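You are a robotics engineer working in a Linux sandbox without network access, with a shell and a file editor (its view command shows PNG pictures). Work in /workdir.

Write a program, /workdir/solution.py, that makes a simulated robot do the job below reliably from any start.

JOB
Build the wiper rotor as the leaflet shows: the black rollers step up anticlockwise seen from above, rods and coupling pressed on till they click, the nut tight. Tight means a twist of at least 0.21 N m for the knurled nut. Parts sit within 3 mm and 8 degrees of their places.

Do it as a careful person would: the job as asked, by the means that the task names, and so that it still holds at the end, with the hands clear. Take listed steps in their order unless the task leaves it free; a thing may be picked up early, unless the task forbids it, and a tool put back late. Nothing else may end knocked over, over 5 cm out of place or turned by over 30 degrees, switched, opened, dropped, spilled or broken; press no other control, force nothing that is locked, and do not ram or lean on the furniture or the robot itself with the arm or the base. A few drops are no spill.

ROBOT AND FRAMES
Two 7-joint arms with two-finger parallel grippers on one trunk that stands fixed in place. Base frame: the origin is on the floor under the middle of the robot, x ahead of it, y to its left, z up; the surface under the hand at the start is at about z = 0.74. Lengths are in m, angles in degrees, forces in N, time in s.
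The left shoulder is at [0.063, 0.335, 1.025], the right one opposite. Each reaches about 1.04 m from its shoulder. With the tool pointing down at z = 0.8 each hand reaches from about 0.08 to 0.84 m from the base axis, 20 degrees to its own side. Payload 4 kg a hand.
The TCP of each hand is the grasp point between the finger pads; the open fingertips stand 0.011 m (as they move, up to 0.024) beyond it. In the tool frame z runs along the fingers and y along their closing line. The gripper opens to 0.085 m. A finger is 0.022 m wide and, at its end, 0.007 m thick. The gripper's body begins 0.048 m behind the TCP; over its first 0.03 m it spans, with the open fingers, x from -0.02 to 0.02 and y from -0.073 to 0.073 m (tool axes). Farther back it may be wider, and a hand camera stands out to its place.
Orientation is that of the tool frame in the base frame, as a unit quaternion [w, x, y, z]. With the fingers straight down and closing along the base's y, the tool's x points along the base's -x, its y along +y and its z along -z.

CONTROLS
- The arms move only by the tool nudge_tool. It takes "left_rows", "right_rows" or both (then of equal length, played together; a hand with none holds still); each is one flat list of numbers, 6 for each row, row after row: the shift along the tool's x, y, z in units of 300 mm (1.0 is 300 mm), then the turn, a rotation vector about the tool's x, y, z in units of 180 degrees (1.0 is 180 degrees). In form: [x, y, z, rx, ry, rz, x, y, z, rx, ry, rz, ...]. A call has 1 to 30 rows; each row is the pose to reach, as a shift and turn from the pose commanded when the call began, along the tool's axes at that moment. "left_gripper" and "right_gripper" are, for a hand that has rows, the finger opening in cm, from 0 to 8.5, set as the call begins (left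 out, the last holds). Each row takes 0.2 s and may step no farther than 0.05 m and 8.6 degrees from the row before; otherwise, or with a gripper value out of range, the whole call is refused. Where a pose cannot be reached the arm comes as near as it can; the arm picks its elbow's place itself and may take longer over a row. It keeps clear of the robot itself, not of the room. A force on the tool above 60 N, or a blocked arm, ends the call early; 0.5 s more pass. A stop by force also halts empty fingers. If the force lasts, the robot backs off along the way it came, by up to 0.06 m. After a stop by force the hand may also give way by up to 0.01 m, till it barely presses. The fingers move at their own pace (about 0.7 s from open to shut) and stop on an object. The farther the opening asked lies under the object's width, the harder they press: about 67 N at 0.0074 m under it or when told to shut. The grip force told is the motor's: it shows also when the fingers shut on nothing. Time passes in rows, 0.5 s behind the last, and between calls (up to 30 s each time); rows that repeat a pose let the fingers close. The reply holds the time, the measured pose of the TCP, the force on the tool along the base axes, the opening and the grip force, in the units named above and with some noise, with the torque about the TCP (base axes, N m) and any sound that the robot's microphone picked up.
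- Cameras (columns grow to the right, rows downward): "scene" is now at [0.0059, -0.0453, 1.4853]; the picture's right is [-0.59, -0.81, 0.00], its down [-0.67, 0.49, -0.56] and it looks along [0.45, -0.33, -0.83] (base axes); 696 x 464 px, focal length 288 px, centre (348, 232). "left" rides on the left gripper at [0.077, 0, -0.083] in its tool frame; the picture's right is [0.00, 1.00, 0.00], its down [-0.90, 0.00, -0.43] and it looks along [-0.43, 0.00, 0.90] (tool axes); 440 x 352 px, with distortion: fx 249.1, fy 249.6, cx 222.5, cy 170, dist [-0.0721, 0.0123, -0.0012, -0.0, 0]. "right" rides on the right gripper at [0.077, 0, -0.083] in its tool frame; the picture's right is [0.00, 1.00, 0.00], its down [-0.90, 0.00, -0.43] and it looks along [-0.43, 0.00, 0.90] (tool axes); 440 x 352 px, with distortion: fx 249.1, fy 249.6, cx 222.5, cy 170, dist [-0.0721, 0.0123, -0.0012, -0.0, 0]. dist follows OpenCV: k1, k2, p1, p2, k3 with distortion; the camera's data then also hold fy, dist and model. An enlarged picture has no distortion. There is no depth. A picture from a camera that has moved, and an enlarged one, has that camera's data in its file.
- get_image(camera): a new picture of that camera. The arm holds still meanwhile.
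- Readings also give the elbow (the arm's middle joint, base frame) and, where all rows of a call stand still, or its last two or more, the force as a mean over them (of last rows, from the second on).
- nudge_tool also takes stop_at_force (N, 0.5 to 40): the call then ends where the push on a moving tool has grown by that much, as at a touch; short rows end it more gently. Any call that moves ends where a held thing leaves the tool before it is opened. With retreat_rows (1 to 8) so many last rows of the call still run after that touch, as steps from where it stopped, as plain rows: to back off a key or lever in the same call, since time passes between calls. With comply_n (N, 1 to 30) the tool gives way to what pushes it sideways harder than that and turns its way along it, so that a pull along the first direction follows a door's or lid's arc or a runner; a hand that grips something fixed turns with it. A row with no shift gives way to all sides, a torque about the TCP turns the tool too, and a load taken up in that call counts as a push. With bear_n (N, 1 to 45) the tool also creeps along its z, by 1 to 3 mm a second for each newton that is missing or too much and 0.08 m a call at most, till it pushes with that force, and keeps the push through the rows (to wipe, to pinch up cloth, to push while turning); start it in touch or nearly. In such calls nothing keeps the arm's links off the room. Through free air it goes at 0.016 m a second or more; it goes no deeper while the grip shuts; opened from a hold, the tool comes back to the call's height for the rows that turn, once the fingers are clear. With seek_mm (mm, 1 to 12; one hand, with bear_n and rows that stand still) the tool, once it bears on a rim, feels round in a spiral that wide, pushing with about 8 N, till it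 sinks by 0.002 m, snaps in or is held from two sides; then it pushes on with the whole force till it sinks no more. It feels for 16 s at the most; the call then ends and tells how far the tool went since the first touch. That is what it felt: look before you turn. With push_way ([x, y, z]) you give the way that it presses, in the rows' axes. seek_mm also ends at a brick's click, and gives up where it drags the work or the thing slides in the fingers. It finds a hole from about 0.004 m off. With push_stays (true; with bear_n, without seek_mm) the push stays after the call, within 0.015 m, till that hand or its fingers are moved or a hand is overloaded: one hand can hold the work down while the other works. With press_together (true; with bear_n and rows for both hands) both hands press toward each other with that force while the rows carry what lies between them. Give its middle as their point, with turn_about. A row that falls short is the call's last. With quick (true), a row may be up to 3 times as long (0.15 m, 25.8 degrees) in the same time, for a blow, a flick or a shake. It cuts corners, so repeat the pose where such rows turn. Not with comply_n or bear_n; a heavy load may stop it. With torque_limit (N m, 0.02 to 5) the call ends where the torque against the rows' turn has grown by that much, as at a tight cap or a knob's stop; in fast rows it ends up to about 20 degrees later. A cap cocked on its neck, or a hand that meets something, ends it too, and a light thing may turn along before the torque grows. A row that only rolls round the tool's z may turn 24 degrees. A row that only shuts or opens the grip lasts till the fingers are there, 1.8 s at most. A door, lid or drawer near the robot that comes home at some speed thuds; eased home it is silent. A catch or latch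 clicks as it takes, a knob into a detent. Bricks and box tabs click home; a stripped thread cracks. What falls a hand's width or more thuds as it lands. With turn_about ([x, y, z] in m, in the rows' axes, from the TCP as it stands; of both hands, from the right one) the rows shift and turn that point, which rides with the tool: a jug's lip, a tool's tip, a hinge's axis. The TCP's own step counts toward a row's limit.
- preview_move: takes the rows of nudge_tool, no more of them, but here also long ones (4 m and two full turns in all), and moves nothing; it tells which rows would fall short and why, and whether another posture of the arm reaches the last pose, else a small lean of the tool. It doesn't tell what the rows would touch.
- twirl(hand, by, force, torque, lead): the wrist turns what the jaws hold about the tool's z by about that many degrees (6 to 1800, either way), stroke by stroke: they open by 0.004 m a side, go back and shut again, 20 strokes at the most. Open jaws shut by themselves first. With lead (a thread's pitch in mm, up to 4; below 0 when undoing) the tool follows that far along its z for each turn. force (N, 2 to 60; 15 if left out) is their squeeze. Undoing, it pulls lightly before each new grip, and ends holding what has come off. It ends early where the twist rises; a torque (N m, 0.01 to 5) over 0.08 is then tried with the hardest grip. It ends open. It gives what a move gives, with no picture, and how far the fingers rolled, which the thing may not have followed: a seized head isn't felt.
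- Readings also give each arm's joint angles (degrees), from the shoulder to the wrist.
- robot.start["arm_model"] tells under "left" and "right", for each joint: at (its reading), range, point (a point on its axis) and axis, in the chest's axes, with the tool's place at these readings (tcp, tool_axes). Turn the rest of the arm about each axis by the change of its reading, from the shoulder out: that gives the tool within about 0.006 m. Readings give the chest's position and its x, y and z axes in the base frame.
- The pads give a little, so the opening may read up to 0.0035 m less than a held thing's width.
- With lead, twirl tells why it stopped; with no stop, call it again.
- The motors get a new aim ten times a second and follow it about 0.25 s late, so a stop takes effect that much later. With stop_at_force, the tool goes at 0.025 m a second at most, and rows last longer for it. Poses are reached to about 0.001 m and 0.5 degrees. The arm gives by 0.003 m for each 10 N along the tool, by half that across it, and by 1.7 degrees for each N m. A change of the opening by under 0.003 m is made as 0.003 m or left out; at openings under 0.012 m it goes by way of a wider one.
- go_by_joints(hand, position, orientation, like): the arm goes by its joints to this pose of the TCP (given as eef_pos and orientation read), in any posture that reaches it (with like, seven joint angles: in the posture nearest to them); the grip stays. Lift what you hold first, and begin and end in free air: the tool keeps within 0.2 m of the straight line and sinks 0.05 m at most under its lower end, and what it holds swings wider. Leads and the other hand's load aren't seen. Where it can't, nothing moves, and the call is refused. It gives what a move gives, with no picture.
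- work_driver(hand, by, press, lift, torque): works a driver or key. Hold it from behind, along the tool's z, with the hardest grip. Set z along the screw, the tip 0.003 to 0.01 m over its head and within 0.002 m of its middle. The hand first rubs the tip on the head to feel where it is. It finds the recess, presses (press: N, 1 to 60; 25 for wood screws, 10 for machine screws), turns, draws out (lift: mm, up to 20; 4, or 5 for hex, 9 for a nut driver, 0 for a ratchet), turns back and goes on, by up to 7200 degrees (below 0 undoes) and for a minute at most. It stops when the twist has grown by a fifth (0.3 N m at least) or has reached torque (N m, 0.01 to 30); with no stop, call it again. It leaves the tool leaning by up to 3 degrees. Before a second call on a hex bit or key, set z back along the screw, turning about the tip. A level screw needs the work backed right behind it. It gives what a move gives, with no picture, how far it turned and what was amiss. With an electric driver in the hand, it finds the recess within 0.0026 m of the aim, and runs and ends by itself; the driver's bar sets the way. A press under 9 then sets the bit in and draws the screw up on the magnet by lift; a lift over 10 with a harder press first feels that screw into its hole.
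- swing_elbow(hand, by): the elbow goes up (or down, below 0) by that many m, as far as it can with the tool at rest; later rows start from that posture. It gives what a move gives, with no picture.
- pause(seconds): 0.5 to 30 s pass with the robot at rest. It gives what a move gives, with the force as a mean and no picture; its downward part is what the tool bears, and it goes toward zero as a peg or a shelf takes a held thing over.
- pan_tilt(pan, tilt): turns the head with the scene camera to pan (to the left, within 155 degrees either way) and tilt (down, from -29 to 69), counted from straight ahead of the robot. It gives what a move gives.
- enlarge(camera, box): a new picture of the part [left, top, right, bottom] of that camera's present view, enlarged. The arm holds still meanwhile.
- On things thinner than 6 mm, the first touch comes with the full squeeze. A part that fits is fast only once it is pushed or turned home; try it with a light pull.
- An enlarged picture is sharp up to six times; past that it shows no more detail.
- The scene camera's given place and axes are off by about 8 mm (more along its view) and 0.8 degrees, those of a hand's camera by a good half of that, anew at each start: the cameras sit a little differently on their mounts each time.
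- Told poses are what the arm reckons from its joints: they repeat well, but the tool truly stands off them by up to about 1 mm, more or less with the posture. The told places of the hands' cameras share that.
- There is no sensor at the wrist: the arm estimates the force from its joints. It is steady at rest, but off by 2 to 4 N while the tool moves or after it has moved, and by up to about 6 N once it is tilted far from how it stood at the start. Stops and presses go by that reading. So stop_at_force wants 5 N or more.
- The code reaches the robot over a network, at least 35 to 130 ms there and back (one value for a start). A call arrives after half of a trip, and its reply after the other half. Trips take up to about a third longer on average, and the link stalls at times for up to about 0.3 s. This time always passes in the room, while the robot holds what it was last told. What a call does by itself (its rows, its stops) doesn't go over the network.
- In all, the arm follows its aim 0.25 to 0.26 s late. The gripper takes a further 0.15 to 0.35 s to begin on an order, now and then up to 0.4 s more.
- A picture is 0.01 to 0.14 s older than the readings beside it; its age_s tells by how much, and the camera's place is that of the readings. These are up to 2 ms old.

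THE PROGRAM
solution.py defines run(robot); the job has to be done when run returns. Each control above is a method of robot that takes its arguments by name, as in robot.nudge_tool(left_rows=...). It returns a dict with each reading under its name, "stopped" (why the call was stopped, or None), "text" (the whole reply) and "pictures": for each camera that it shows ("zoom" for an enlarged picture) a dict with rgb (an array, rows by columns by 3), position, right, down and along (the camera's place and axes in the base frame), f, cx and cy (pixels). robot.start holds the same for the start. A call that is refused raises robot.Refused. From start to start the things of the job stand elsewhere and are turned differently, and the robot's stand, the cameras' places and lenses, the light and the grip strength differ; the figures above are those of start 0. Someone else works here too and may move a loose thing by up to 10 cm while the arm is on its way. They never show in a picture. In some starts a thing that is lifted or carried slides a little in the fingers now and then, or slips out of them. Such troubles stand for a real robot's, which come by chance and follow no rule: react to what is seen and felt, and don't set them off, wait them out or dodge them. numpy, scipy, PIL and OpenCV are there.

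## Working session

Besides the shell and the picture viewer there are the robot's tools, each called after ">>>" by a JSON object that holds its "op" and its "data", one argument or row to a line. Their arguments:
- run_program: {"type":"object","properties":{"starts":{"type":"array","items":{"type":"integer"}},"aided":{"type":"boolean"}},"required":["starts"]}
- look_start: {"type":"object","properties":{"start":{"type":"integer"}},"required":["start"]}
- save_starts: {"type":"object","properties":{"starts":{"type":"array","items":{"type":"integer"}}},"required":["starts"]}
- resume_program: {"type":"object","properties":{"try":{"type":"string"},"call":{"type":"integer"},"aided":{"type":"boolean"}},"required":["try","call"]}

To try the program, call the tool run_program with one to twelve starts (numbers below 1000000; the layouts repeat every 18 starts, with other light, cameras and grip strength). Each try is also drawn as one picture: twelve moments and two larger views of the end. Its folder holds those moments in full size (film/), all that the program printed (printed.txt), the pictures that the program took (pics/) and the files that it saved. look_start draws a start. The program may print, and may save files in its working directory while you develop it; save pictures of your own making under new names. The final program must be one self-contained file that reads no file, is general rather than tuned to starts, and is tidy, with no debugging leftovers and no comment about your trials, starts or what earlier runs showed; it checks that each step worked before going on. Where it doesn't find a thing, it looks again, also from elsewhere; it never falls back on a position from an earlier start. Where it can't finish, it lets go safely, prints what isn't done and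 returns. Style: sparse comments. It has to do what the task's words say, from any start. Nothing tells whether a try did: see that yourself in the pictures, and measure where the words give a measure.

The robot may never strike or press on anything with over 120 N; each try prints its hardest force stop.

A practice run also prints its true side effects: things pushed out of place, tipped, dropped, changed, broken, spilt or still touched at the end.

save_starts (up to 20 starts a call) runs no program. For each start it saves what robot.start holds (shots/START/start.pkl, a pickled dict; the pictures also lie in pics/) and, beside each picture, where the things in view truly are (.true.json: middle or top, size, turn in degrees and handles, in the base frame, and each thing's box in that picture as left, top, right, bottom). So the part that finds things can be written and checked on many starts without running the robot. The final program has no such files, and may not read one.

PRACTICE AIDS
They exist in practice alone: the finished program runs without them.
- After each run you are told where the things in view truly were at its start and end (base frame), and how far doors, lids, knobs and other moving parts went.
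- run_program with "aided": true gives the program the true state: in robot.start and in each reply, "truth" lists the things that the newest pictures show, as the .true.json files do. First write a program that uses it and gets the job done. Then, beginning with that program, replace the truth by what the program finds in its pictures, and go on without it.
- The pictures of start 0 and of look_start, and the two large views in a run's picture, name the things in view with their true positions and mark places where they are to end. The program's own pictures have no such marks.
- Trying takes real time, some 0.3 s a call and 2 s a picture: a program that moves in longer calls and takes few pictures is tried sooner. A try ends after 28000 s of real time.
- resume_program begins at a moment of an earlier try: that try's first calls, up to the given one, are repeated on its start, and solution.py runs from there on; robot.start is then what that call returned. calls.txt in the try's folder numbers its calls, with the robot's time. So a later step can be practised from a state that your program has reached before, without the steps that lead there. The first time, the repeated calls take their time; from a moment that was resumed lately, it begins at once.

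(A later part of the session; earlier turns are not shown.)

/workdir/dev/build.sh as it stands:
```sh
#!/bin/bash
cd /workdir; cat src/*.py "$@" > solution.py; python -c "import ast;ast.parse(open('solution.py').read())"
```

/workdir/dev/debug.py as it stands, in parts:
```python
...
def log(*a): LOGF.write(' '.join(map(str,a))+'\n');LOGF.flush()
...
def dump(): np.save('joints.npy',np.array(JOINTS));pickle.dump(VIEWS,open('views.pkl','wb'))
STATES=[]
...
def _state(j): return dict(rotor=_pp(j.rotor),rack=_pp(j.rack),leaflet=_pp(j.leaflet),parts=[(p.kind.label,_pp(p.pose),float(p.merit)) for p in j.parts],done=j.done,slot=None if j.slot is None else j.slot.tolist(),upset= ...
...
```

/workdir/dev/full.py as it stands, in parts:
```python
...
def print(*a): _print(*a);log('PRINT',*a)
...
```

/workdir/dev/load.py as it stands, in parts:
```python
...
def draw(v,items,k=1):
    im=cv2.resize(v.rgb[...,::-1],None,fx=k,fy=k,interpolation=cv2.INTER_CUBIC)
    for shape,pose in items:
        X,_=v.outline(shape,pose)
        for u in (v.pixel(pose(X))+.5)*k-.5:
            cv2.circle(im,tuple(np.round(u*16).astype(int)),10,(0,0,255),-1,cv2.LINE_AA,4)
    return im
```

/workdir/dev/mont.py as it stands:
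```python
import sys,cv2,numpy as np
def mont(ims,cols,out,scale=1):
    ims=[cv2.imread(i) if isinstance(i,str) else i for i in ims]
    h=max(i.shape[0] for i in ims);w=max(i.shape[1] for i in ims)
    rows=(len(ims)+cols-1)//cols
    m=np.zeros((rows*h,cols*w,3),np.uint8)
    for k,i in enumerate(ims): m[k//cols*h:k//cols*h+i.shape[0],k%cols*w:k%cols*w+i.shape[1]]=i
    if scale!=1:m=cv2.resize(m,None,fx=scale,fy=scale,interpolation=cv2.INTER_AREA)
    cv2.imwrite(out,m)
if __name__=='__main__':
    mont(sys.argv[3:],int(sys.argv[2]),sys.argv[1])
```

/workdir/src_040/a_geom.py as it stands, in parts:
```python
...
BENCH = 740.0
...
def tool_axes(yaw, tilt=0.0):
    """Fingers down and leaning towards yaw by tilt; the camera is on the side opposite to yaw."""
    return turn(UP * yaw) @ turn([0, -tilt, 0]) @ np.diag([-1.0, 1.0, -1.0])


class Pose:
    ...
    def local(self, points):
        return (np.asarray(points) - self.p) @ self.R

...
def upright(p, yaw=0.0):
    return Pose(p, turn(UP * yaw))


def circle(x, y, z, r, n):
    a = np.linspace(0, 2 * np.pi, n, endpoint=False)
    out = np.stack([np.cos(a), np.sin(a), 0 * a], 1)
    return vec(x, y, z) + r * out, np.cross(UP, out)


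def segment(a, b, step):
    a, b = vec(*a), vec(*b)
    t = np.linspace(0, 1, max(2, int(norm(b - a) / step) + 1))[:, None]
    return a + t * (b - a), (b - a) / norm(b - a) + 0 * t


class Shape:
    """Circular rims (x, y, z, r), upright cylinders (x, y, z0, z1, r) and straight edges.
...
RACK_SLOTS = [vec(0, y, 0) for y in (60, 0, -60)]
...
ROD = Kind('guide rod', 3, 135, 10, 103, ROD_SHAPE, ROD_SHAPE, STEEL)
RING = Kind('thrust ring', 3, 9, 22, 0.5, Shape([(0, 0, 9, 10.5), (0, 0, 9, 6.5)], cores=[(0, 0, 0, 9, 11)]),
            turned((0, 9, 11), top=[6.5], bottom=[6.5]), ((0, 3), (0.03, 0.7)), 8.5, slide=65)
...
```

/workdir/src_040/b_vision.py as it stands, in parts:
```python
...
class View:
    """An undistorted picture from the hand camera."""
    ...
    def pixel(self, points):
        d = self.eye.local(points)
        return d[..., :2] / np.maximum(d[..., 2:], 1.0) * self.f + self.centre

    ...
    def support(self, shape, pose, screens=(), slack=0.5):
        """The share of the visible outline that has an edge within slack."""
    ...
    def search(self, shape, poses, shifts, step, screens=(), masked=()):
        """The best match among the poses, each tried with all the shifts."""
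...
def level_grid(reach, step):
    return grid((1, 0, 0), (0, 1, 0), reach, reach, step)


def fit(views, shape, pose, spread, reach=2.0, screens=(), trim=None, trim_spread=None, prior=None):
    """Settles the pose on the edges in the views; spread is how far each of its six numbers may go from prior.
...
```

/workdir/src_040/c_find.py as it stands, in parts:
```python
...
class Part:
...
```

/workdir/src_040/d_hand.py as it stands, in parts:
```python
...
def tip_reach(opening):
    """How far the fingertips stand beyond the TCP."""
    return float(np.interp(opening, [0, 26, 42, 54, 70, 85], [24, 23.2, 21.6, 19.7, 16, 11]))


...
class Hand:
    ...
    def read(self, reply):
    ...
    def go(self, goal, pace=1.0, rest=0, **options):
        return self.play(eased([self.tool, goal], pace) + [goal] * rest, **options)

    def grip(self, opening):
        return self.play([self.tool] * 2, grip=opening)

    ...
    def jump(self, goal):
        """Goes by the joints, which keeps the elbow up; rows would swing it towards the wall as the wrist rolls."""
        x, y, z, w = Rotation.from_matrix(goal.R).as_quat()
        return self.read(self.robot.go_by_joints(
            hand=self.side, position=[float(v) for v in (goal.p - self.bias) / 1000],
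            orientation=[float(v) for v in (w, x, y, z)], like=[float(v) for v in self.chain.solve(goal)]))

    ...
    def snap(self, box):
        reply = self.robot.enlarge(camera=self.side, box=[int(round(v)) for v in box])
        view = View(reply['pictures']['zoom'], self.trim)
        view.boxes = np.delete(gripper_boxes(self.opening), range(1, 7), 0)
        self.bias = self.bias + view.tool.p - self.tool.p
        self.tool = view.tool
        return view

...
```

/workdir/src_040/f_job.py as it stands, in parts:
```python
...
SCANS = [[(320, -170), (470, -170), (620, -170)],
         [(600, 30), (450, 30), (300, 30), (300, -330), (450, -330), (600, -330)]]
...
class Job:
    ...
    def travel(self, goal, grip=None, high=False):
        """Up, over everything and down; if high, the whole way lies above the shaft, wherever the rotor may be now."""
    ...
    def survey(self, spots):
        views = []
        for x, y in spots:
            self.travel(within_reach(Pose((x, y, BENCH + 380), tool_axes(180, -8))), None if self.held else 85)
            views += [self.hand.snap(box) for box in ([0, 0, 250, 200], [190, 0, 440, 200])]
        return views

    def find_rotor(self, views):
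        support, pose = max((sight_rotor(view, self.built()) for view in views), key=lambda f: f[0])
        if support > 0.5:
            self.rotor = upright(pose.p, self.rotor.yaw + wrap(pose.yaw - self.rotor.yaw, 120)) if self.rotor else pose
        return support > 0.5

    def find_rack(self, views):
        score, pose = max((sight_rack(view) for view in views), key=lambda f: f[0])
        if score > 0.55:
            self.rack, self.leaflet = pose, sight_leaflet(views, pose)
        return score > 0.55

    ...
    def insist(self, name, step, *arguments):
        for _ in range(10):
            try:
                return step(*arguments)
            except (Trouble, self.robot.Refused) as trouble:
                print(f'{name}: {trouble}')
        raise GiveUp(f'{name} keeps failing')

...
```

View /tmp/m.png

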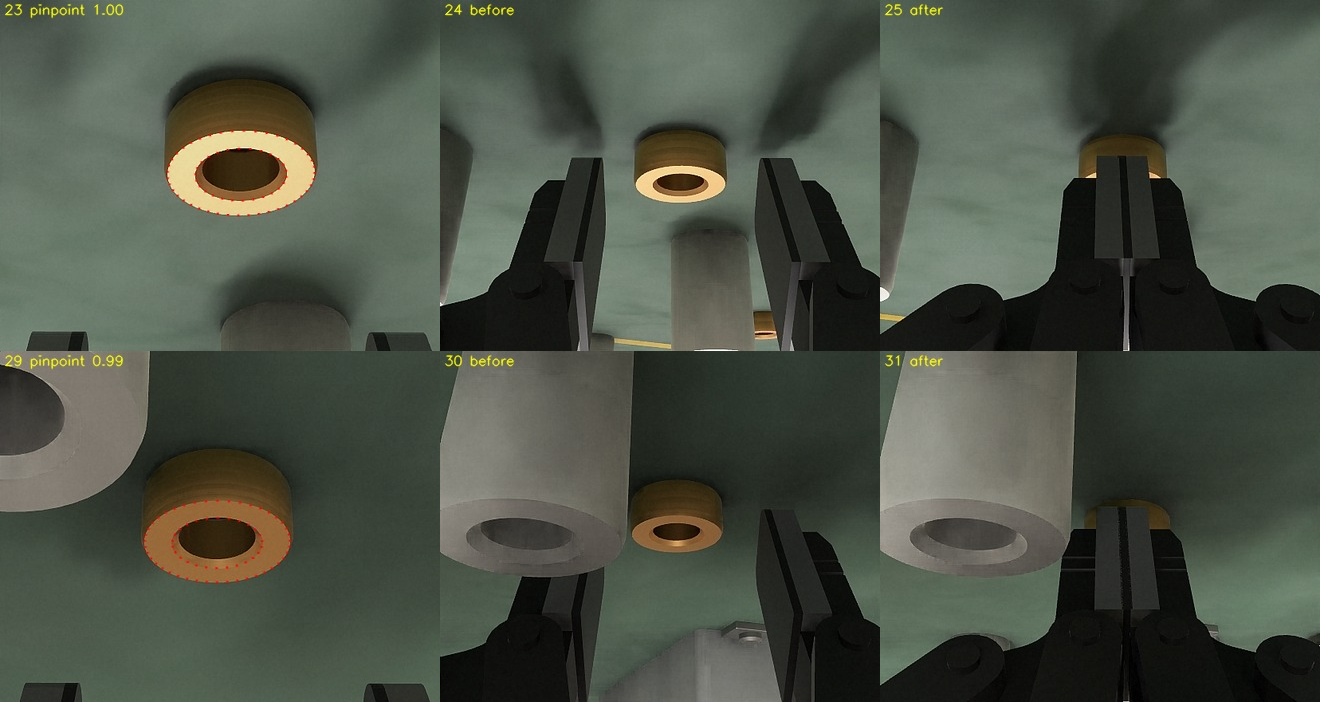

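```bash
cd /workdir; cat src/b_vision.py; cat dev/load.py
```

```text
# ---------------------------------------------------------------- seeing

MOUNT = Pose((76.7, 0, -83.0), np.stack([vec(0, 1, 0), vec(-0.9026, 0, -0.4305), vec(-0.4305, 0, 0.9026)], 1))
FRAME = (440, 352)
LENS_F, LENS_CENTRE = 249.3, vec(222.5, 170)


def sample(image, uv, how=cv2.INTER_LINEAR):
    return cv2.remap(image, uv.astype(np.float32), None, how, borderMode=cv2.BORDER_CONSTANT)


def edge_field(log_image, valid=None):
    """Edge directions as doubled angles, near unit length at every clear edge."""
    gx = cv2.Sobel(log_image, cv2.CV_32F, 1, 0) / 8
    gy = cv2.Sobel(log_image, cv2.CV_32F, 0, 1) / 8
    field = np.dstack([(gx * gx - gy * gy).sum(2), (2 * gx * gy).sum(2)])
    power = np.linalg.norm(field, axis=2)
    floor = 12 * np.median(power if valid is None else power[valid]) + 2e-4
    field /= (power + floor)[..., None]
    return field if valid is None else field * valid[..., None]


def doubled(normals):
    return np.stack([normals[:, 0] ** 2 - normals[:, 1] ** 2, 2 * normals[:, 0] * normals[:, 1]], 1)


def screened(screens, points, eye):
    """Which points are hidden behind any of the screens (shape, pose)."""
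    return sum((shape.hides(pose.local(points), pose.local(eye)) for shape, pose in screens), np.zeros(len(points))) > 0


class View:
    """An undistorted picture from the hand camera."""

    def __init__(self, picture, trim):
        axes = np.stack([picture['right'], picture['down'], picture['along']], 1)
        self.told = Pose(1000 * np.asarray(picture['position']), Rotation.from_matrix(axes).as_matrix())
        self.tool = self.told * MOUNT.inverse()
        self.eye = self.told.varied(trim)
        self.f, self.centre = picture['f'], vec(picture['cx'], picture['cy']) - 0.5
        self.rgb = np.ascontiguousarray(picture['rgb'][..., :3])
        self.develop(cv2.GaussianBlur(np.log(self.rgb.astype(np.float32) + 20), (0, 0), 0.8))
        self.boxes = np.zeros((0, 2, 3))
        green = self.rgb[::2, ::2][self.log[::2, ::2, 1] - self.log[::2, ::2, 0] > 0.09]
        self.mat = np.median(green, axis=0) if len(green) > 200 else vec(60, 85, 70)

    def develop(self, log, softness=1.0):
        self.log, self.field, self.softness = log, edge_field(log), softness
        self.noise = float(np.median(np.linalg.norm(np.diff(log, axis=1), axis=2)))
        return self

    def hues(self):
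        """The view with only the edges between mat and not mat; shiny steel shows no sharp edge in its lightness."""
        red = cv2.GaussianBlur(self.log[..., 0] - self.log[..., 1], (0, 0), 1)
        return copy(self).develop(np.dstack([2 * np.minimum(red, 0.05)] * 3), 1.8)

    def pixel(self, points):
        d = self.eye.local(points)
        return d[..., :2] / np.maximum(d[..., 2:], 1.0) * self.f + self.centre

    def ground(self, uv, z):
        uv = np.asarray(uv, float)
        d = np.concatenate([(uv - self.centre) / self.f, np.ones(uv.shape[:-1] + (1,))], -1) @ self.eye.R.T
        return self.eye.p + d * (z - self.eye.p[2]) / np.minimum(d[..., 2:], -0.2)

    def scale(self, point):
        return self.f / max(self.eye.local(point)[2], 1.0)

    def shows(self, points, margin=4):
        """Which points are in the picture and not behind the gripper."""
        uv = self.pixel(points)
        inside = (uv > margin).all(-1) & (uv < vec(*self.rgb.shape[1::-1]) - margin).all(-1)
        eye = self.tool.local(self.eye.p)
        d = self.tool.local(points) - eye + 1e-9
        for low, high in self.boxes:
            a, b = (low - eye) / d, (high - eye) / d
            enter, leave = np.minimum(a, b).max(-1), np.maximum(a, b).min(-1)
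            inside &= ~((enter < leave) & (enter < 1) & (leave > 0))
        return inside

    def outline(self, shape, pose, screens=()):
        points, along = shape.outline(pose.local(self.eye.p))
        seen = self.shows(pose(points)) & ~screened(screens, pose(points), self.eye.p)
        return points[seen], along[seen]

    def normals(self, pose, points, along):
        uv = self.pixel(pose(points))
        t = self.pixel(pose(points + 0.1 * along)) - uv
        t /= np.linalg.norm(t, axis=1)[:, None] + 1e-12
        return uv, t[:, ::-1] * (1, -1)

    def edges(self, pose, points, along, reach):
        """The nearest clear edge across each outline point: its pixel, the normal and a weight."""
        uv, n = self.normals(pose, points, along)
        if not len(uv):
            return uv, n, np.zeros(0)
        k = np.arange(-np.ceil(reach) - 1.5, np.ceil(reach) + 1.6, 0.5)
        line, sideways = uv[:, None] + n[:, None] * k[:, None], n[:, None, ::-1] * (1, -1)
        profile = sum(sample(self.log, line + a * sideways, cv2.INTER_CUBIC) for a in (-1.5, 0, 1.5)) / 3
        g, k = np.linalg.norm(profile[:, 2:] - profile[:, :-2], axis=2), k[1:-1]
        least = max(0.025, 2.2 * self.noise)
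        peak = (g[:, 1:-1] >= g[:, 2:]) & (g[:, 1:-1] > g[:, :-2]) & (g[:, 1:-1] > least) & (g[:, 1:-1] < 3)
        merit = peak * np.sqrt(g[:, 1:-1]) * np.exp(-0.5 * (k[1:-1] / reach) ** 2)
        i, j = np.arange(len(uv)), merit.argmax(1) + 1
        a, b, c = g[i, j - 1], g[i, j], g[i, j + 1]
        found = merit.max(1) > 0
        offset = found * (k[j] + 0.25 * np.clip((a - c) / np.minimum(a - 2 * b + c, -1e-9), -2, 2))
        return uv + n * offset[:, None], n, found * np.minimum(1, b / (3 * least))

    def support(self, shape, pose, screens=(), slack=0.5):
        """The share of the visible outline that has an edge within slack."""
        points, along = self.outline(shape, pose, screens)
        if len(points) < 10:
            return 0.0
        limit = max(1.0, slack * self.softness * self.scale(pose(points.mean(0))))
        uv, n, w = self.edges(pose, points, along, limit)
        aligned = (sample(self.field, uv[None])[0] * doubled(n)).sum(1) > 0.1
        return float(np.mean((w > 0) & aligned & (np.linalg.norm(uv - self.pixel(pose(points)), axis=1) < limit)))

    def covered(self, screens, widest=50):
        """1 where a pixel shows any of the screens; cylinders of a wider radius, like the disc, don't count."""
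        mask = np.zeros(self.rgb.shape[:2], np.uint8)
        for shape, pose in screens:
            for x, y, z0, z1, r in shape.walls + shape.cores:
                rims = pose(np.vstack([circle(x, y, z, r + 1, 16)[0] for z in (z0, z1)]))
                if r < widest:
                    cv2.fillConvexPoly(mask, cv2.convexHull(np.clip(self.pixel(rims), -3000, 3000).astype(np.int32)), 1)
        return mask

    def blurred(self, step, point, masked=()):
        """The edge field, softened for a search in such steps, without the edges of the masked things."""
        field = self.field * (1 - self.covered(masked))[..., None]
        return cv2.GaussianBlur(field, (0, 0), max(0.5, 0.4 * step * self.scale(point)))

    def scores(self, field, pose, points, along, shifts):
        """How well the outline matches the field at each of the shifts."""
        n = doubled(self.normals(pose, points, along)[1])
        return (sample(field, self.pixel(pose(points)[None] + shifts[:, None])) * n).sum(2).mean(1)

    def search(self, shape, poses, shifts, step, screens=(), masked=()):
        """The best match among the poses, each tried with all the shifts."""
        field, best, merit = self.blurred(step, poses[0].p, masked), poses[0], -np.inf
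        for pose in poses:
            points, along = self.outline(shape, pose, screens)
            if len(points) < 10:
                continue
            score = self.scores(field, pose, points, along, shifts)
            if score.max() > merit:
                best, merit = pose.shifted(shifts[score.argmax()]), score.max()
        return best

    def green(self, points):
        """Which points are as green as the mat."""
        colour = sample(self.log, self.pixel(points))
        return colour[..., 1] - colour[..., 0] > 0.45 * np.log((self.mat[1] + 20) / (self.mat[0] + 20))

    def colour(self, points):
        """The median colour of those points that can be seen."""
        points = points[self.shows(points, 1)]
        if len(points) < 3:
            return None
        return np.median(sample(self.rgb, self.pixel(points)[None])[0], axis=0)


def grid(a, b, reach_a, reach_b, step):
    i, j = np.meshgrid(*[np.arange(-n, n + 1) for n in (reach_a // step, reach_b // step)])
    return step * (i.reshape(-1, 1) * vec(*a) + j.reshape(-1, 1) * vec(*b))


def level_grid(reach, step):
    return grid((1, 0, 0), (0, 1, 0), reach, reach, step)


def fit(views, shape, pose, spread, reach=2.0, screens=(), trim=None, trim_spread=None, prior=None):
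    """Settles the pose on the edges in the views; spread is how far each of its six numbers may go from prior.

    With trim, the camera's mounting error is fitted too and returned as well.
    """
    prior = prior or pose
    sigma = np.maximum(np.concatenate([spread, [] if trim is None else trim_spread]), 1e-3)
    start = prior.inverse() * pose
    x = np.concatenate([start.p, turn_of(start.R), [] if trim is None else trim])

    def place(x):
        if trim is not None:
            for view in views:
                view.eye = view.told.varied(x[6:])
        return prior.varied(x[:6])

    def project(x):
        now = place(x)
        return np.vstack([view.pixel(now(points)) for view, (points, _) in zip(views, outlines)])

    widest = max(2.0, reach * views[0].scale(pose.p))
    for pixels in np.geomspace(widest, 1.5, 5):
        now = place(x)
        outlines = [view.outline(shape, now, screens) for view in views]
        uv, n, w = map(np.concatenate, zip(*[view.edges(now, *o, pixels) for view, o in zip(views, outlines)]))
        if w.sum() < 5:
            break
        base = project(x)
        J = np.stack([((project(x + 0.01 * e) - base) * n).sum(1) * 100 for e in np.eye(len(x))], 1) * sigma
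        r0, step, soft = ((base - uv) * n).sum(1), np.zeros(len(x)), max(0.5, pixels / 3)
        for _ in range(4):
            weight = 0.1 * w / (soft ** 2 + (r0 + J @ step) ** 2)
            step = -np.linalg.solve(J.T @ (J * weight[:, None]) + np.eye(len(x)), J.T @ (weight * r0) + x / sigma)
        x = x + sigma * step
    return place(x) if trim is None else (place(x), x[6:])


def raster(view, z, step):
    """A level grid of points that covers the picture."""
    h, w = view.rgb.shape[:2]
    corners = view.ground([(0, 0), (w, 0), (0, h), (w, h)], z)
    low = np.maximum(corners.min(0), view.eye.p - 480)
    high = np.minimum(corners.max(0), view.eye.p + 480)
    x, y = np.meshgrid(np.arange(low[0], high[0], step), np.arange(low[1], high[1], step))
    return np.dstack([x, y, z + 0 * x])


def peaks(score, least, apart):
    return np.argwhere((score > least) & (score >= cv2.dilate(score, np.ones((apart, apart), np.uint8))))


def correlate(image, kernel):
    return cv2.filter2D(image, -1, kernel, borderType=cv2.BORDER_CONSTANT)


class TopView:
    """A picture redrawn as from straight above, true to scale (1 px = 1 mm) at one height."""

    def __init__(self, view, z):
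        self.points = raster(view, z, 1)
        (h, w), (rows, columns) = view.rgb.shape[:2], self.points.shape[:2]
        self.valid = np.repeat(np.repeat(view.shows(self.points[::4, ::4]), 4, 0), 4, 1)[:rows, :columns]
        self.valid = cv2.erode(self.valid.astype(np.uint8), np.ones((5, 5), np.uint8)) > 0
        blur = 0.5 * view.scale(view.ground((w / 2, h / 2), z))
        source = cv2.GaussianBlur(view.log, (0, 0), blur) if blur > 0.6 else view.log
        self.field = edge_field(sample(source, view.pixel(self.points)), self.valid if self.valid.any() else None)

    def match(self, points, along, least):
        """Places where the outline, seen from above, matches at least that well."""
        half = int(np.abs(points[:, :2]).max()) + 3
        kernel = np.zeros((2 * half + 1, 2 * half + 1, 2), np.float32)
        cell = np.round(points[:, :2]).astype(int) + half
        np.add.at(kernel, (cell[:, 1], cell[:, 0]), -doubled(along) / len(points))
        score = sum(correlate(self.field[..., c], kernel[..., c]) for c in (0, 1))
        return [(float(score[i, j]), self.points[i, j]) for i, j in peaks(score, least, 13)]


def flat_outline(shape, z):
    """The shape's edges at about that height, closely sampled."""
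    curves = [circle(*rim, int(8 * rim[3])) for rim in shape.rims if abs(rim[2] - z) < 1]
    curves += [segment(a, b, 1) for a, b in shape.lines if abs(a[2] - z) < 1]
    return np.vstack([c[0] for c in curves]), np.vstack([c[1] for c in curves])

import glob,pickle,json,sys,time
for _f in sorted(glob.glob('/workdir/src/*.py')): exec(open(_f).read())
sys.path.insert(0,'/workdir/dev')
from mont import mont
np.set_printoptions(precision=2,suppress=True,linewidth=200)
def truth(s):
    th={}
    for c in ['scene','left','right']:
        for t in json.load(open(f'/workdir/shots/{s%18}/pics/000_{c}.true.json'))['things']: th[(t['name'],tuple(t['centre']))]=t
    return list(th.values())
def draw(v,items,k=1):
    im=cv2.resize(v.rgb[...,::-1],None,fx=k,fy=k,interpolation=cv2.INTER_CUBIC)
    for shape,pose in items:
        X,_=v.outline(shape,pose)
        for u in (v.pixel(pose(X))+.5)*k-.5:
            cv2.circle(im,tuple(np.round(u*16).astype(int)),10,(0,0,255),-1,cv2.LINE_AA,4)
    return im
```

```bash
cd /workdir; cat > dev/t27.py <<'E'
exec(open('/workdir/dev/load.py').read())
V=pickle.load(open('runs/041_start159/views.pkl','rb'))
ims=[]
for n,d,trim,op in V:
    if n in (24,25,30,31):
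        v=View(d,trim);im=cv2.resize(v.rgb[...,::-1],None,fx=1.5,fy=1.5,interpolation=cv2.INTER_CUBIC)
        h,tip=op/2,tip_reach(op)
        for s in (-1,1):
            for a,b in [((11,s*h,tip),(11,s*(h+7),tip)),((11,s*h,tip),(11,s*h,tip-38)),((-11,s*h,tip),(11,s*h,tip)),((-11,s*h,tip),(-11,s*h,tip-38)),((11,s*(h+7),tip),(11,s*(h+7),tip-38))]:
                for u in (v.pixel(v.tool(segment(a,b,1.5)[0]))+.5)*1.5-.5: cv2.circle(im,tuple(np.round(u*16).astype(int)),14,(0,0,255),-1,cv2.LINE_AA,4)
        g=upright((611.8,-122.2,740.2) if n<26 else (608.5,-115.4,740.5))
        p=fit([v],RING.shape,v.search(RING.shape,[g],level_grid(6,.5),.5),(2,2,2,0,0,0))
        print(n,op,'ring',p.p,'sup',v.support(RING.shape,p),'in tool',v.tool.local(p.p),'tool',v.tool.p,'low corner',v.tool((11,0,tip_reach(22))),v.tool((-11,0,tip_reach(22))))
        ims.append(im)
mont(ims,2,'/tmp/m.png')
E
python dev/t27.py
```

```text
24 35.7 ring [ 611.7  -122.41  740.23] sup 1.0 in tool [ 9.29  0.51 24.8 ] tool [ 614.78 -126.71  766.19] low corner [ 613.26 -124.09  740.58] [ 603.95 -107.92  752.24]
25 0.0 ring [ 614.41 -126.08  740.03] sup 0.5 in tool [13.99  0.96 24.84] tool [ 615.83 -126.75  768.51] low corner [ 614.38 -124.1   742.9 ] [ 605.05 -107.94  754.55]
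30 36.5 ring [ 608.35 -114.49  740.36] sup 0.9852941176470589 in tool [ 9.52 -0.37 24.99] tool [ 607.02 -109.47  766.6 ] low corner [ 607.98 -112.36  740.99] [ 614.3  -129.91  752.65]
31 0.0 ring [ 608.22 -120.67  740.56] sup 0.2647058823529412 in tool [ 4.72 -2.16 27.9 ] tool [ 606.65 -109.76  766.71] low corner [ 607.63 -112.65  741.1 ] [ 613.95 -130.2   752.77]
```

View /tmp/m.png

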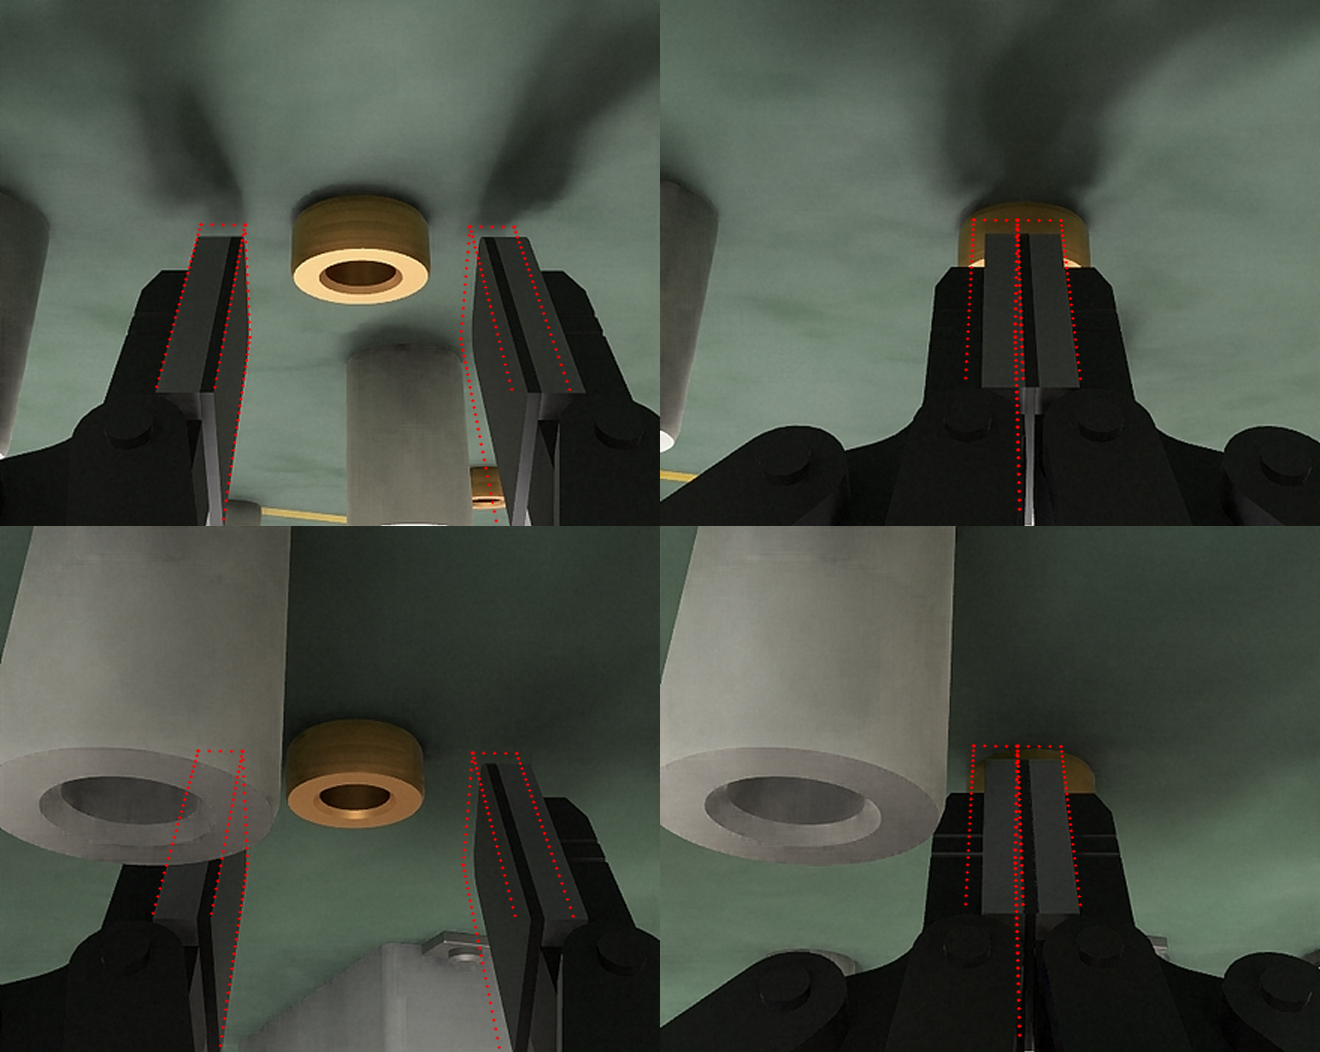

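```bash
cd /workdir; cat dev/calonly.py; cat > dev/fingcal.py <<'E'
def _b(self):
    self.spare.go(Pose((400, 400, BENCH + 380), tool_axes(30)))
    home = Pose((430, -170, BENCH + 380), tool_axes(190, -8))
    try: self.hand.jump(home)
    except self.robot.Refused: self.travel(home, high=True)
    views=[]
    for spots in SCANS:
        views += self.survey(spots)
        if self.find_rotor(views) and self.find_rack(views): break
    self.parts = [Part(ROD, upright(self.rack(slot))) for slot in RACK_SLOTS]
    self.insist('cal',self.calibrate);n=len(VIEWS)
    for w in (85,60,36):
        self.hand.grip(w);self.hand.grip(w);self.hand.snap([110,110,335,290]);log('finger',w,self.hand.opening)
    self.travel(Pose((450,0,BENCH+260),tool_axes(180,0)))
    for w in (36,60):
        self.hand.grip(w);self.hand.grip(w);self.hand.snap([110,110,335,290]);log('finger',w,self.hand.opening)
    STATES.append(('end',_state(self)));pickle.dump(STATES,open('states.pkl','wb'))
    print('trim',self.hand.trim)
Job.build=_b
Job.stand_back=lambda self:None
E
dev/build.sh dev/debug.py dev/full.py dev/fingcal.py
```

```text
Job.build=lambda self:self.prepare()
```

>>> {"op": "run_program", "data": {
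  "starts": [159,141,100,148,149,150,152,153]
}}

```text
start 159: the program ran to its end; ended at 66 s after 38 calls; force stops 0; side effects: none; picture: runs/042_start159/film.png
truly, at the start (base frame, m): rotor shaft middle [0.338, -0.35, 0.836], turned -37.0 degrees; thrust ring middle [0.354, 0.018, 0.744], turned 77.0 degrees; short roller middle [0.433, 0.031, 0.75], turned 134.0 degrees; long roller middle [0.536, 0.102, 0.758], turned 9.0 degrees; long roller middle [0.57, -0.069, 0.758], turned 77.0 degrees; thrust ring middle [0.486, 0.01, 0.744], turned -112.0 degrees; long roller middle [0.685, -0.041, 0.758], turned -61.0 degrees; short roller middle [0.308, -0.036, 0.75], turned 175.0 degrees; long roller middle [0.272, 0.064, 0.758], turned 90.0 degrees; thrust ring middle [0.613, -0.121, 0.744], turned -68.0 degrees; long roller middle [0.668, -0.09, 0.758], turned -102.0 degrees; long roller middle [0.6, -0.257, 0.758], turned -62.0 degrees; short roller middle [0.538, -0.26, 0.75], turned -135.0 degrees; top spider middle [0.421, -0.141, 0.75], turned -165.0 degrees; distributor dish middle [0.603, -0.346, 0.747], turned -84.0 degrees; guide rod middle [0.675, -0.235, 0.807], turned -90.0 degrees
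truly, at the end (base frame, m): rotor shaft middle [0.338, -0.35, 0.836], turned -37.0 degrees; thrust ring middle [0.354, 0.018, 0.744], turned 77.0 degrees; short roller middle [0.433, 0.031, 0.75], turned 134.0 degrees; long roller middle [0.536, 0.102, 0.758], turned 9.0 degrees; long roller middle [0.57, -0.069, 0.758], turned 77.0 degrees; thrust ring middle [0.486, 0.01, 0.744], turned -112.0 degrees; long roller middle [0.685, -0.041, 0.758], turned -61.0 degrees; short roller middle [0.308, -0.036, 0.75], turned 175.0 degrees; long roller middle [0.272, 0.064, 0.758], turned 90.0 degrees; thrust ring middle [0.613, -0.121, 0.744], turned -68.0 degrees; long roller middle [0.668, -0.09, 0.758], turned -102.0 degrees; long roller middle [0.6, -0.257, 0.758], turned -62.0 degrees; short roller middle [0.538, -0.26, 0.75], turned -135.0 degrees; top spider middle [0.421, -0.141, 0.75], turned -165.0 degrees; distributor dish middle [0.603, -0.346, 0.747], turned -84.0 degrees; guide rod middle [0.675, -0.235, 0.807], turned -90.0 degrees
trim [ -3.4   1.1 -17.8  -0.    0.2  -0.2]
The rotor is built.

start 141: the program ran to its end; ended at 67 s after 38 calls; force stops 0; side effects: none; picture: runs/042_start141/film.png
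truly, at the start (base frame, m): rotor shaft middle [0.338, -0.35, 0.836], turned -37.0 degrees; thrust ring middle [0.354, 0.018, 0.744], turned 77.0 degrees; short roller middle [0.433, 0.031, 0.75], turned 134.0 degrees; long roller middle [0.536, 0.102, 0.758], turned 9.0 degrees; long roller middle [0.57, -0.069, 0.758], turned 77.0 degrees; thrust ring middle [0.486, 0.01, 0.744], turned -112.0 degrees; long roller middle [0.685, -0.041, 0.758], turned -61.0 degrees; short roller middle [0.308, -0.036, 0.75], turned 175.0 degrees; long roller middle [0.272, 0.064, 0.758], turned 90.0 degrees; thrust ring middle [0.613, -0.121, 0.744], turned -68.0 degrees; long roller middle [0.668, -0.09, 0.758], turned -102.0 degrees; long roller middle [0.6, -0.257, 0.758], turned -62.0 degrees; short roller middle [0.538, -0.26, 0.75], turned -135.0 degrees; top spider middle [0.421, -0.141, 0.75], turned -165.0 degrees; distributor dish middle [0.603, -0.346, 0.747], turned -84.0 degrees; guide rod middle [0.675, -0.235, 0.807], turned -90.0 degrees
truly, at the end (base frame, m): rotor shaft middle [0.338, -0.35, 0.836], turned -37.0 degrees; thrust ring middle [0.354, 0.018, 0.744], turned 77.0 degrees; short roller middle [0.433, 0.031, 0.75], turned 134.0 degrees; long roller middle [0.536, 0.102, 0.758], turned 9.0 degrees; long roller middle [0.57, -0.069, 0.758], turned 77.0 degrees; thrust ring middle [0.486, 0.01, 0.744], turned -112.0 degrees; long roller middle [0.685, -0.041, 0.758], turned -61.0 degrees; short roller middle [0.308, -0.036, 0.75], turned 175.0 degrees; long roller middle [0.272, 0.064, 0.758], turned 90.0 degrees; thrust ring middle [0.613, -0.121, 0.744], turned -68.0 degrees; long roller middle [0.668, -0.09, 0.758], turned -102.0 degrees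; long roller middle [0.6, -0.257, 0.758], turned -62.0 degrees; short roller middle [0.538, -0.26, 0.75], turned -135.0 degrees; top spider middle [0.421, -0.141, 0.75], turned -165.0 degrees; distributor dish middle [0.603, -0.346, 0.747], turned -84.0 degrees; guide rod middle [0.675, -0.235, 0.807], turned -90.0 degrees
trim [ 0.1  2.1  8.2 -0.3 -0.   0. ]
The rotor is built.

start 100: the program ran to its end; ended at 77 s after 39 calls; force stops 0; side effects: none; picture: runs/042_start100/film.png
truly, at the start (base frame, m): rotor shaft middle [0.571, -0.098, 0.836], turned -81.0 degrees; thrust ring middle [0.724, -0.053, 0.744], turned 150.0 degrees; short roller middle [0.317, 0.127, 0.75], turned -96.0 degrees; long roller middle [0.595, 0.175, 0.758], turned 33.0 degrees; long roller middle [0.363, -0.175, 0.758], turned -11.0 degrees; thrust ring middle [0.61, 0.118, 0.744], turned 33.0 degrees; long roller middle [0.548, 0.065, 0.758], turned 147.0 degrees; short roller middle [0.336, 0.044, 0.75], turned -66.0 degrees; long roller middle [0.386, -0.055, 0.758], turned -131.0 degrees; thrust ring middle [0.519, 0.112, 0.744], turned 20.0 degrees; long roller middle [0.357, -0.227, 0.758], turned 34.0 degrees; long roller middle [0.487, -0.204, 0.758], turned -147.0 degrees; short roller middle [0.495, 0.044, 0.75], turned 92.0 degrees; top spider middle [0.496, -0.306, 0.75], turned -107.0 degrees; distributor dish middle [0.655, -0.319, 0.747], turned -99.0 degrees; guide rod middle [0.725, -0.185, 0.807], turned -90.0 degrees
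truly, at the end (base frame, m): rotor shaft middle [0.571, -0.098, 0.836], turned -81.0 degrees; thrust ring middle [0.724, -0.053, 0.744], turned 150.0 degrees; short roller middle [0.317, 0.127, 0.75], turned -96.0 degrees; long roller middle [0.595, 0.175, 0.758], turned 33.0 degrees; long roller middle [0.363, -0.175, 0.758], turned -11.0 degrees; thrust ring middle [0.61, 0.118, 0.744], turned 33.0 degrees; long roller middle [0.548, 0.065, 0.758], turned 147.0 degrees; short roller middle [0.336, 0.044, 0.75], turned -66.0 degrees; long roller middle [0.386, -0.055, 0.758], turned -131.0 degrees; thrust ring middle [0.519, 0.112, 0.744], turned 20.0 degrees; long roller middle [0.357, -0.227, 0.758], turned 34.0 degrees; long roller middle [0.487, -0.204, 0.758], turned -147.0 degrees; short roller middle [0.495, 0.044, 0.75], turned 92.0 degrees; top spider middle [0.496, -0.306, 0.75], turned -107.0 degrees; distributor dish middle [0.655, -0.319, 0.747], turned -99.0 degrees; guide rod middle [0.725, -0.185, 0.807], turned -90.0 degrees
trim [-2.7  4.2 10.9 -0.4  0.2 -0.2]
The rotor is built.

start 148: the program ran to its end; ended at 75 s after 40 calls; force stops 0; side effects: none; picture: runs/042_start148/film.png
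truly, at the start (base frame, m): rotor shaft middle [0.557, -0.215, 0.836], turned 82.0 degrees; thrust ring middle [0.71, -0.047, 0.744], turned -133.0 degrees; short roller middle [0.652, -0.089, 0.75], turned 135.0 degrees; long roller middle [0.432, 0.013, 0.758], turned -45.0 degrees; long roller middle [0.557, 0.044, 0.758], turned -7.0 degrees; thrust ring middle [0.424, -0.087, 0.744], turned -139.0 degrees; long roller middle [0.721, 0.006, 0.758], turned 150.0 degrees; short roller middle [0.579, -0.016, 0.75], turned 19.0 degrees; long roller middle [0.519, -0.008, 0.758], turned 6.0 degrees; thrust ring middle [0.657, 0.045, 0.744], turned 89.0 degrees; long roller middle [0.638, -0.023, 0.758], turned -134.0 degrees; long roller middle [0.341, 0.002, 0.758], turned 12.0 degrees; short roller middle [0.608, 0.069, 0.75], turned 7.0 degrees; top spider middle [0.38, -0.266, 0.75], turned 178.0 degrees; distributor dish middle [0.407, -0.371, 0.747], turned -64.0 degrees; guide rod middle [0.725, -0.235, 0.807], turned -90.0 degrees
truly, at the end (base frame, m): rotor shaft middle [0.557, -0.215, 0.836], turned 82.0 degrees; thrust ring middle [0.71, -0.047, 0.744], turned -133.0 degrees; short roller middle [0.652, -0.089, 0.75], turned 135.0 degrees; long roller middle [0.432, 0.013, 0.758], turned -45.0 degrees; long roller middle [0.557, 0.044, 0.758], turned -7.0 degrees; thrust ring middle [0.424, -0.087, 0.744], turned -139.0 degrees; long roller middle [0.721, 0.006, 0.758], turned 150.0 degrees; short roller middle [0.579, -0.016, 0.75], turned 19.0 degrees; long roller middle [0.519, -0.008, 0.758], turned 6.0 degrees; thrust ring middle [0.657, 0.045, 0.744], turned 89.0 degrees; long roller middle [0.638, -0.023, 0.758], turned -134.0 degrees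; long roller middle [0.341, 0.002, 0.758], turned 12.0 degrees; short roller middle [0.608, 0.069, 0.75], turned 7.0 degrees; top spider middle [0.38, -0.266, 0.75], turned 178.0 degrees; distributor dish middle [0.407, -0.371, 0.747], turned -64.0 degrees; guide rod middle [0.725, -0.235, 0.807], turned -90.0 degrees
trim [  1.4   1.1 -10.3  -0.   -0.5  -0.3]
The rotor is built.

start 149: the program ran to its end; ended at 75 s after 40 calls; force stops 0; side effects: none; picture: runs/042_start149/film.png
truly, at the start (base frame, m): rotor shaft middle [0.48, -0.132, 0.836], turned -88.0 degrees; thrust ring middle [0.619, -0.134, 0.744], turned -175.0 degrees; short roller middle [0.456, 0.198, 0.75], turned 2.0 degrees; long roller middle [0.472, 0.114, 0.758], turned -100.0 degrees; long roller middle [0.437, 0.006, 0.758], turned -98.0 degrees; thrust ring middle [0.303, -0.116, 0.744], turned -100.0 degrees; long roller middle [0.325, -0.008, 0.758], turned -154.0 degrees; short roller middle [0.275, 0.04, 0.75], turned -90.0 degrees; long roller middle [0.319, 0.155, 0.758], turned -161.0 degrees; thrust ring middle [0.33, 0.05, 0.744], turned -168.0 degrees; long roller middle [0.355, -0.1, 0.758], turned -139.0 degrees; long roller middle [0.204, 0.08, 0.758], turned -32.0 degrees; short roller middle [0.592, -0.062, 0.75], turned -128.0 degrees; top spider middle [0.436, -0.39, 0.75], turned 111.0 degrees; distributor dish middle [0.496, -0.271, 0.747], turned 37.0 degrees; guide rod middle [0.625, -0.185, 0.807], turned -90.0 degrees
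truly, at the end (base frame, m): rotor shaft middle [0.48, -0.132, 0.836], turned -88.0 degrees; thrust ring middle [0.619, -0.134, 0.744], turned -175.0 degrees; short roller middle [0.456, 0.198, 0.75], turned 2.0 degrees; long roller middle [0.472, 0.114, 0.758], turned -100.0 degrees; long roller middle [0.437, 0.006, 0.758], turned -98.0 degrees; thrust ring middle [0.303, -0.116, 0.744], turned -100.0 degrees; long roller middle [0.325, -0.008, 0.758], turned -154.0 degrees; short roller middle [0.275, 0.04, 0.75], turned -90.0 degrees; long roller middle [0.319, 0.155, 0.758], turned -161.0 degrees; thrust ring middle [0.33, 0.05, 0.744], turned -168.0 degrees; long roller middle [0.355, -0.1, 0.758], turned -139.0 degrees; long roller middle [0.204, 0.08, 0.758], turned -32.0 degrees; short roller middle [0.592, -0.062, 0.75], turned -128.0 degrees; top spider middle [0.436, -0.39, 0.75], turned 111.0 degrees; distributor dish middle [0.496, -0.271, 0.747], turned 37.0 degrees; guide rod middle [0.625, -0.185, 0.807], turned -90.0 degrees
trim [-1.6 -0.3  1.1 -0.4  0.3  0.1]
The rotor is built.

start 150: the program ran to its end; ended at 72 s after 40 calls; force stops 0; side effects: none; picture: runs/042_start150/film.png
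truly, at the start (base frame, m): rotor shaft middle [0.526, -0.01, 0.836], turned 68.0 degrees; thrust ring middle [0.559, -0.155, 0.744], turned 1.0 degrees; short roller middle [0.338, -0.279, 0.75], turned 140.0 degrees; long roller middle [0.387, -0.117, 0.758], turned 29.0 degrees; long roller middle [0.439, -0.15, 0.758], turned 41.0 degrees; thrust ring middle [0.72, 0.061, 0.744], turned 31.0 degrees; long roller middle [0.665, 0.056, 0.758], turned -49.0 degrees; short roller middle [0.64, -0.064, 0.75], turned 120.0 degrees; long roller middle [0.336, 0.135, 0.758], turned -68.0 degrees; thrust ring middle [0.347, 0.072, 0.744], turned -179.0 degrees; long roller middle [0.705, -0.067, 0.758], turned -79.0 degrees; long roller middle [0.612, -0.153, 0.758], turned -113.0 degrees; short roller middle [0.531, -0.256, 0.75], turned 78.0 degrees; top spider middle [0.578, -0.409, 0.75], turned -179.0 degrees; distributor dish middle [0.407, -0.393, 0.747], turned -75.0 degrees; guide rod middle [0.725, -0.185, 0.807], turned -90.0 degrees
truly, at the end (base frame, m): rotor shaft middle [0.526, -0.01, 0.836], turned 68.0 degrees; thrust ring middle [0.559, -0.155, 0.744], turned 1.0 degrees; short roller middle [0.338, -0.279, 0.75], turned 140.0 degrees; long roller middle [0.387, -0.117, 0.758], turned 29.0 degrees; long roller middle [0.439, -0.15, 0.758], turned 41.0 degrees; thrust ring middle [0.72, 0.061, 0.744], turned 31.0 degrees; long roller middle [0.665, 0.056, 0.758], turned -49.0 degrees; short roller middle [0.64, -0.064, 0.75], turned 120.0 degrees; long roller middle [0.336, 0.135, 0.758], turned -68.0 degrees; thrust ring middle [0.347, 0.072, 0.744], turned -179.0 degrees; long roller middle [0.705, -0.067, 0.758], turned -79.0 degrees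; long roller middle [0.612, -0.153, 0.758], turned -113.0 degrees; short roller middle [0.531, -0.256, 0.75], turned 78.0 degrees; top spider middle [0.578, -0.409, 0.75], turned -179.0 degrees; distributor dish middle [0.407, -0.393, 0.747], turned -75.0 degrees; guide rod middle [0.725, -0.185, 0.807], turned -90.0 degrees
trim [-5.4  0.6 -0.8 -0.1  0.2  0.5]
The rotor is built.

start 152: the program ran to its end; ended at 75 s after 39 calls; force stops 0; side effects: none; picture: runs/042_start152/film.png
truly, at the start (base frame, m): rotor shaft middle [0.682, -0.119, 0.836], turned 175.0 degrees; thrust ring middle [0.588, 0.126, 0.744], turned 124.0 degrees; short roller middle [0.467, 0.087, 0.75], turned 154.0 degrees; long roller middle [0.726, 0.09, 0.758], turned 109.0 degrees; long roller middle [0.393, -0.387, 0.758], turned -126.0 degrees; thrust ring middle [0.514, 0.08, 0.744], turned -23.0 degrees; long roller middle [0.783, -0.063, 0.758], turned -130.0 degrees; short roller middle [0.375, -0.155, 0.75], turned -106.0 degrees; long roller middle [0.674, 0.158, 0.758], turned -4.0 degrees; thrust ring middle [0.474, 0.14, 0.744], turned -22.0 degrees; long roller middle [0.476, 0.0, 0.758], turned 64.0 degrees; long roller middle [0.664, -0.014, 0.758], turned 42.0 degrees; short roller middle [0.573, -0.119, 0.75], turned 107.0 degrees; top spider middle [0.479, -0.29, 0.75], turned -86.0 degrees; distributor dish middle [0.497, -0.13, 0.747], turned -5.0 degrees; guide rod middle [0.775, -0.185, 0.807], turned -90.0 degrees
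truly, at the end (base frame, m): rotor shaft middle [0.682, -0.119, 0.836], turned 175.0 degrees; thrust ring middle [0.588, 0.126, 0.744], turned 124.0 degrees; short roller middle [0.467, 0.087, 0.75], turned 154.0 degrees; long roller middle [0.726, 0.09, 0.758], turned 109.0 degrees; long roller middle [0.393, -0.387, 0.758], turned -126.0 degrees; thrust ring middle [0.514, 0.08, 0.744], turned -23.0 degrees; long roller middle [0.783, -0.063, 0.758], turned -130.0 degrees; short roller middle [0.375, -0.155, 0.75], turned -106.0 degrees; long roller middle [0.674, 0.158, 0.758], turned -4.0 degrees; thrust ring middle [0.474, 0.14, 0.744], turned -22.0 degrees; long roller middle [0.476, 0.0, 0.758], turned 64.0 degrees; long roller middle [0.664, -0.014, 0.758], turned 42.0 degrees; short roller middle [0.573, -0.119, 0.75], turned 107.0 degrees; top spider middle [0.479, -0.29, 0.75], turned -86.0 degrees; distributor dish middle [0.497, -0.13, 0.747], turned -5.0 degrees; guide rod middle [0.775, -0.185, 0.807], turned -90.0 degrees
trim [-3.7 -1.9 -2.3  0.1  0.3  0.2]
The rotor is built.

start 153: the program ran to its end; ended at 73 s after 40 calls; force stops 0; side effects: none; picture: runs/042_start153/film.png
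truly, at the start (base frame, m): rotor shaft middle [0.606, -0.13, 0.836], turned 164.0 degrees; thrust ring middle [0.477, -0.037, 0.744], turned 111.0 degrees; short roller middle [0.414, -0.277, 0.75], turned -168.0 degrees; long roller middle [0.513, 0.023, 0.758], turned -36.0 degrees; long roller middle [0.352, -0.095, 0.758], turned -115.0 degrees; thrust ring middle [0.631, -0.31, 0.744], turned 45.0 degrees; long roller middle [0.305, -0.174, 0.758], turned -172.0 degrees; short roller middle [0.607, 0.0, 0.75], turned 50.0 degrees; long roller middle [0.477, -0.157, 0.758], turned -152.0 degrees; thrust ring middle [0.429, -0.123, 0.744], turned -146.0 degrees; long roller middle [0.311, 0.049, 0.758], turned 27.0 degrees; long roller middle [0.578, 0.076, 0.758], turned 56.0 degrees; short roller middle [0.408, 0.014, 0.75], turned 63.0 degrees; top spider middle [0.315, -0.305, 0.75], turned 112.0 degrees; distributor dish middle [0.452, -0.466, 0.747], turned 32.0 degrees; guide rod middle [0.675, -0.285, 0.807], turned -90.0 degrees
truly, at the end (base frame, m): rotor shaft middle [0.606, -0.13, 0.836], turned 164.0 degrees; thrust ring middle [0.477, -0.037, 0.744], turned 111.0 degrees; short roller middle [0.414, -0.277, 0.75], turned -168.0 degrees; long roller middle [0.513, 0.023, 0.758], turned -36.0 degrees; long roller middle [0.352, -0.095, 0.758], turned -115.0 degrees; thrust ring middle [0.631, -0.31, 0.744], turned 45.0 degrees; long roller middle [0.305, -0.174, 0.758], turned -172.0 degrees; short roller middle [0.607, 0.0, 0.75], turned 50.0 degrees; long roller middle [0.477, -0.157, 0.758], turned -152.0 degrees; thrust ring middle [0.429, -0.123, 0.744], turned -146.0 degrees; long roller middle [0.311, 0.049, 0.758], turned 27.0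 degrees; long roller middle [0.578, 0.076, 0.758], turned 56.0 degrees; short roller middle [0.408, 0.014, 0.75], turned 63.0 degrees; top spider middle [0.315, -0.305, 0.75], turned 112.0 degrees; distributor dish middle [0.452, -0.466, 0.747], turned 32.0 degrees; guide rod middle [0.675, -0.285, 0.807], turned -90.0 degrees
trim [-4.7 -4.1 10.2  0.   0.1 -0.1]
The rotor is built.
```

```bash
cd /workdir; cat > dev/t28.py <<'E'
exec(open('/workdir/dev/load.py').read())
def fingers(op,thick=7,dx=11):
    h,tip=op/2,tip_reach(op);L=[]
    for s in (-1,1):
        L+=[((dx,s*h,tip),(dx,s*(h+thick),tip)),((-dx,s*h,tip),(dx,s*h,tip)),((-dx,s*h,tip),(-dx,s*h,tip-30)),((dx,s*(h+thick),tip),(dx,s*(h+thick),tip-30))]
    return Shape(lines=L)
if __name__=='__main__':
  ims=[]
  for st in (159,141,100,148,150,153):
    V=pickle.load(open(f'runs/042_start{st}/views.pkl','rb'))
    n,d,trim,op=V[-2]
    v=View(d,trim);ims.append(draw(v,[(fingers(op),v.tool)],1.5)[60:400])
  mont(ims,2,'/tmp/m.png')
E
python dev/t28.py; grep finger runs/042_start159/log.txt
```

```text
finger 85 85.3
finger 60 60.3
finger 36 36.5
finger 36 36.5
finger 60 60.3
```

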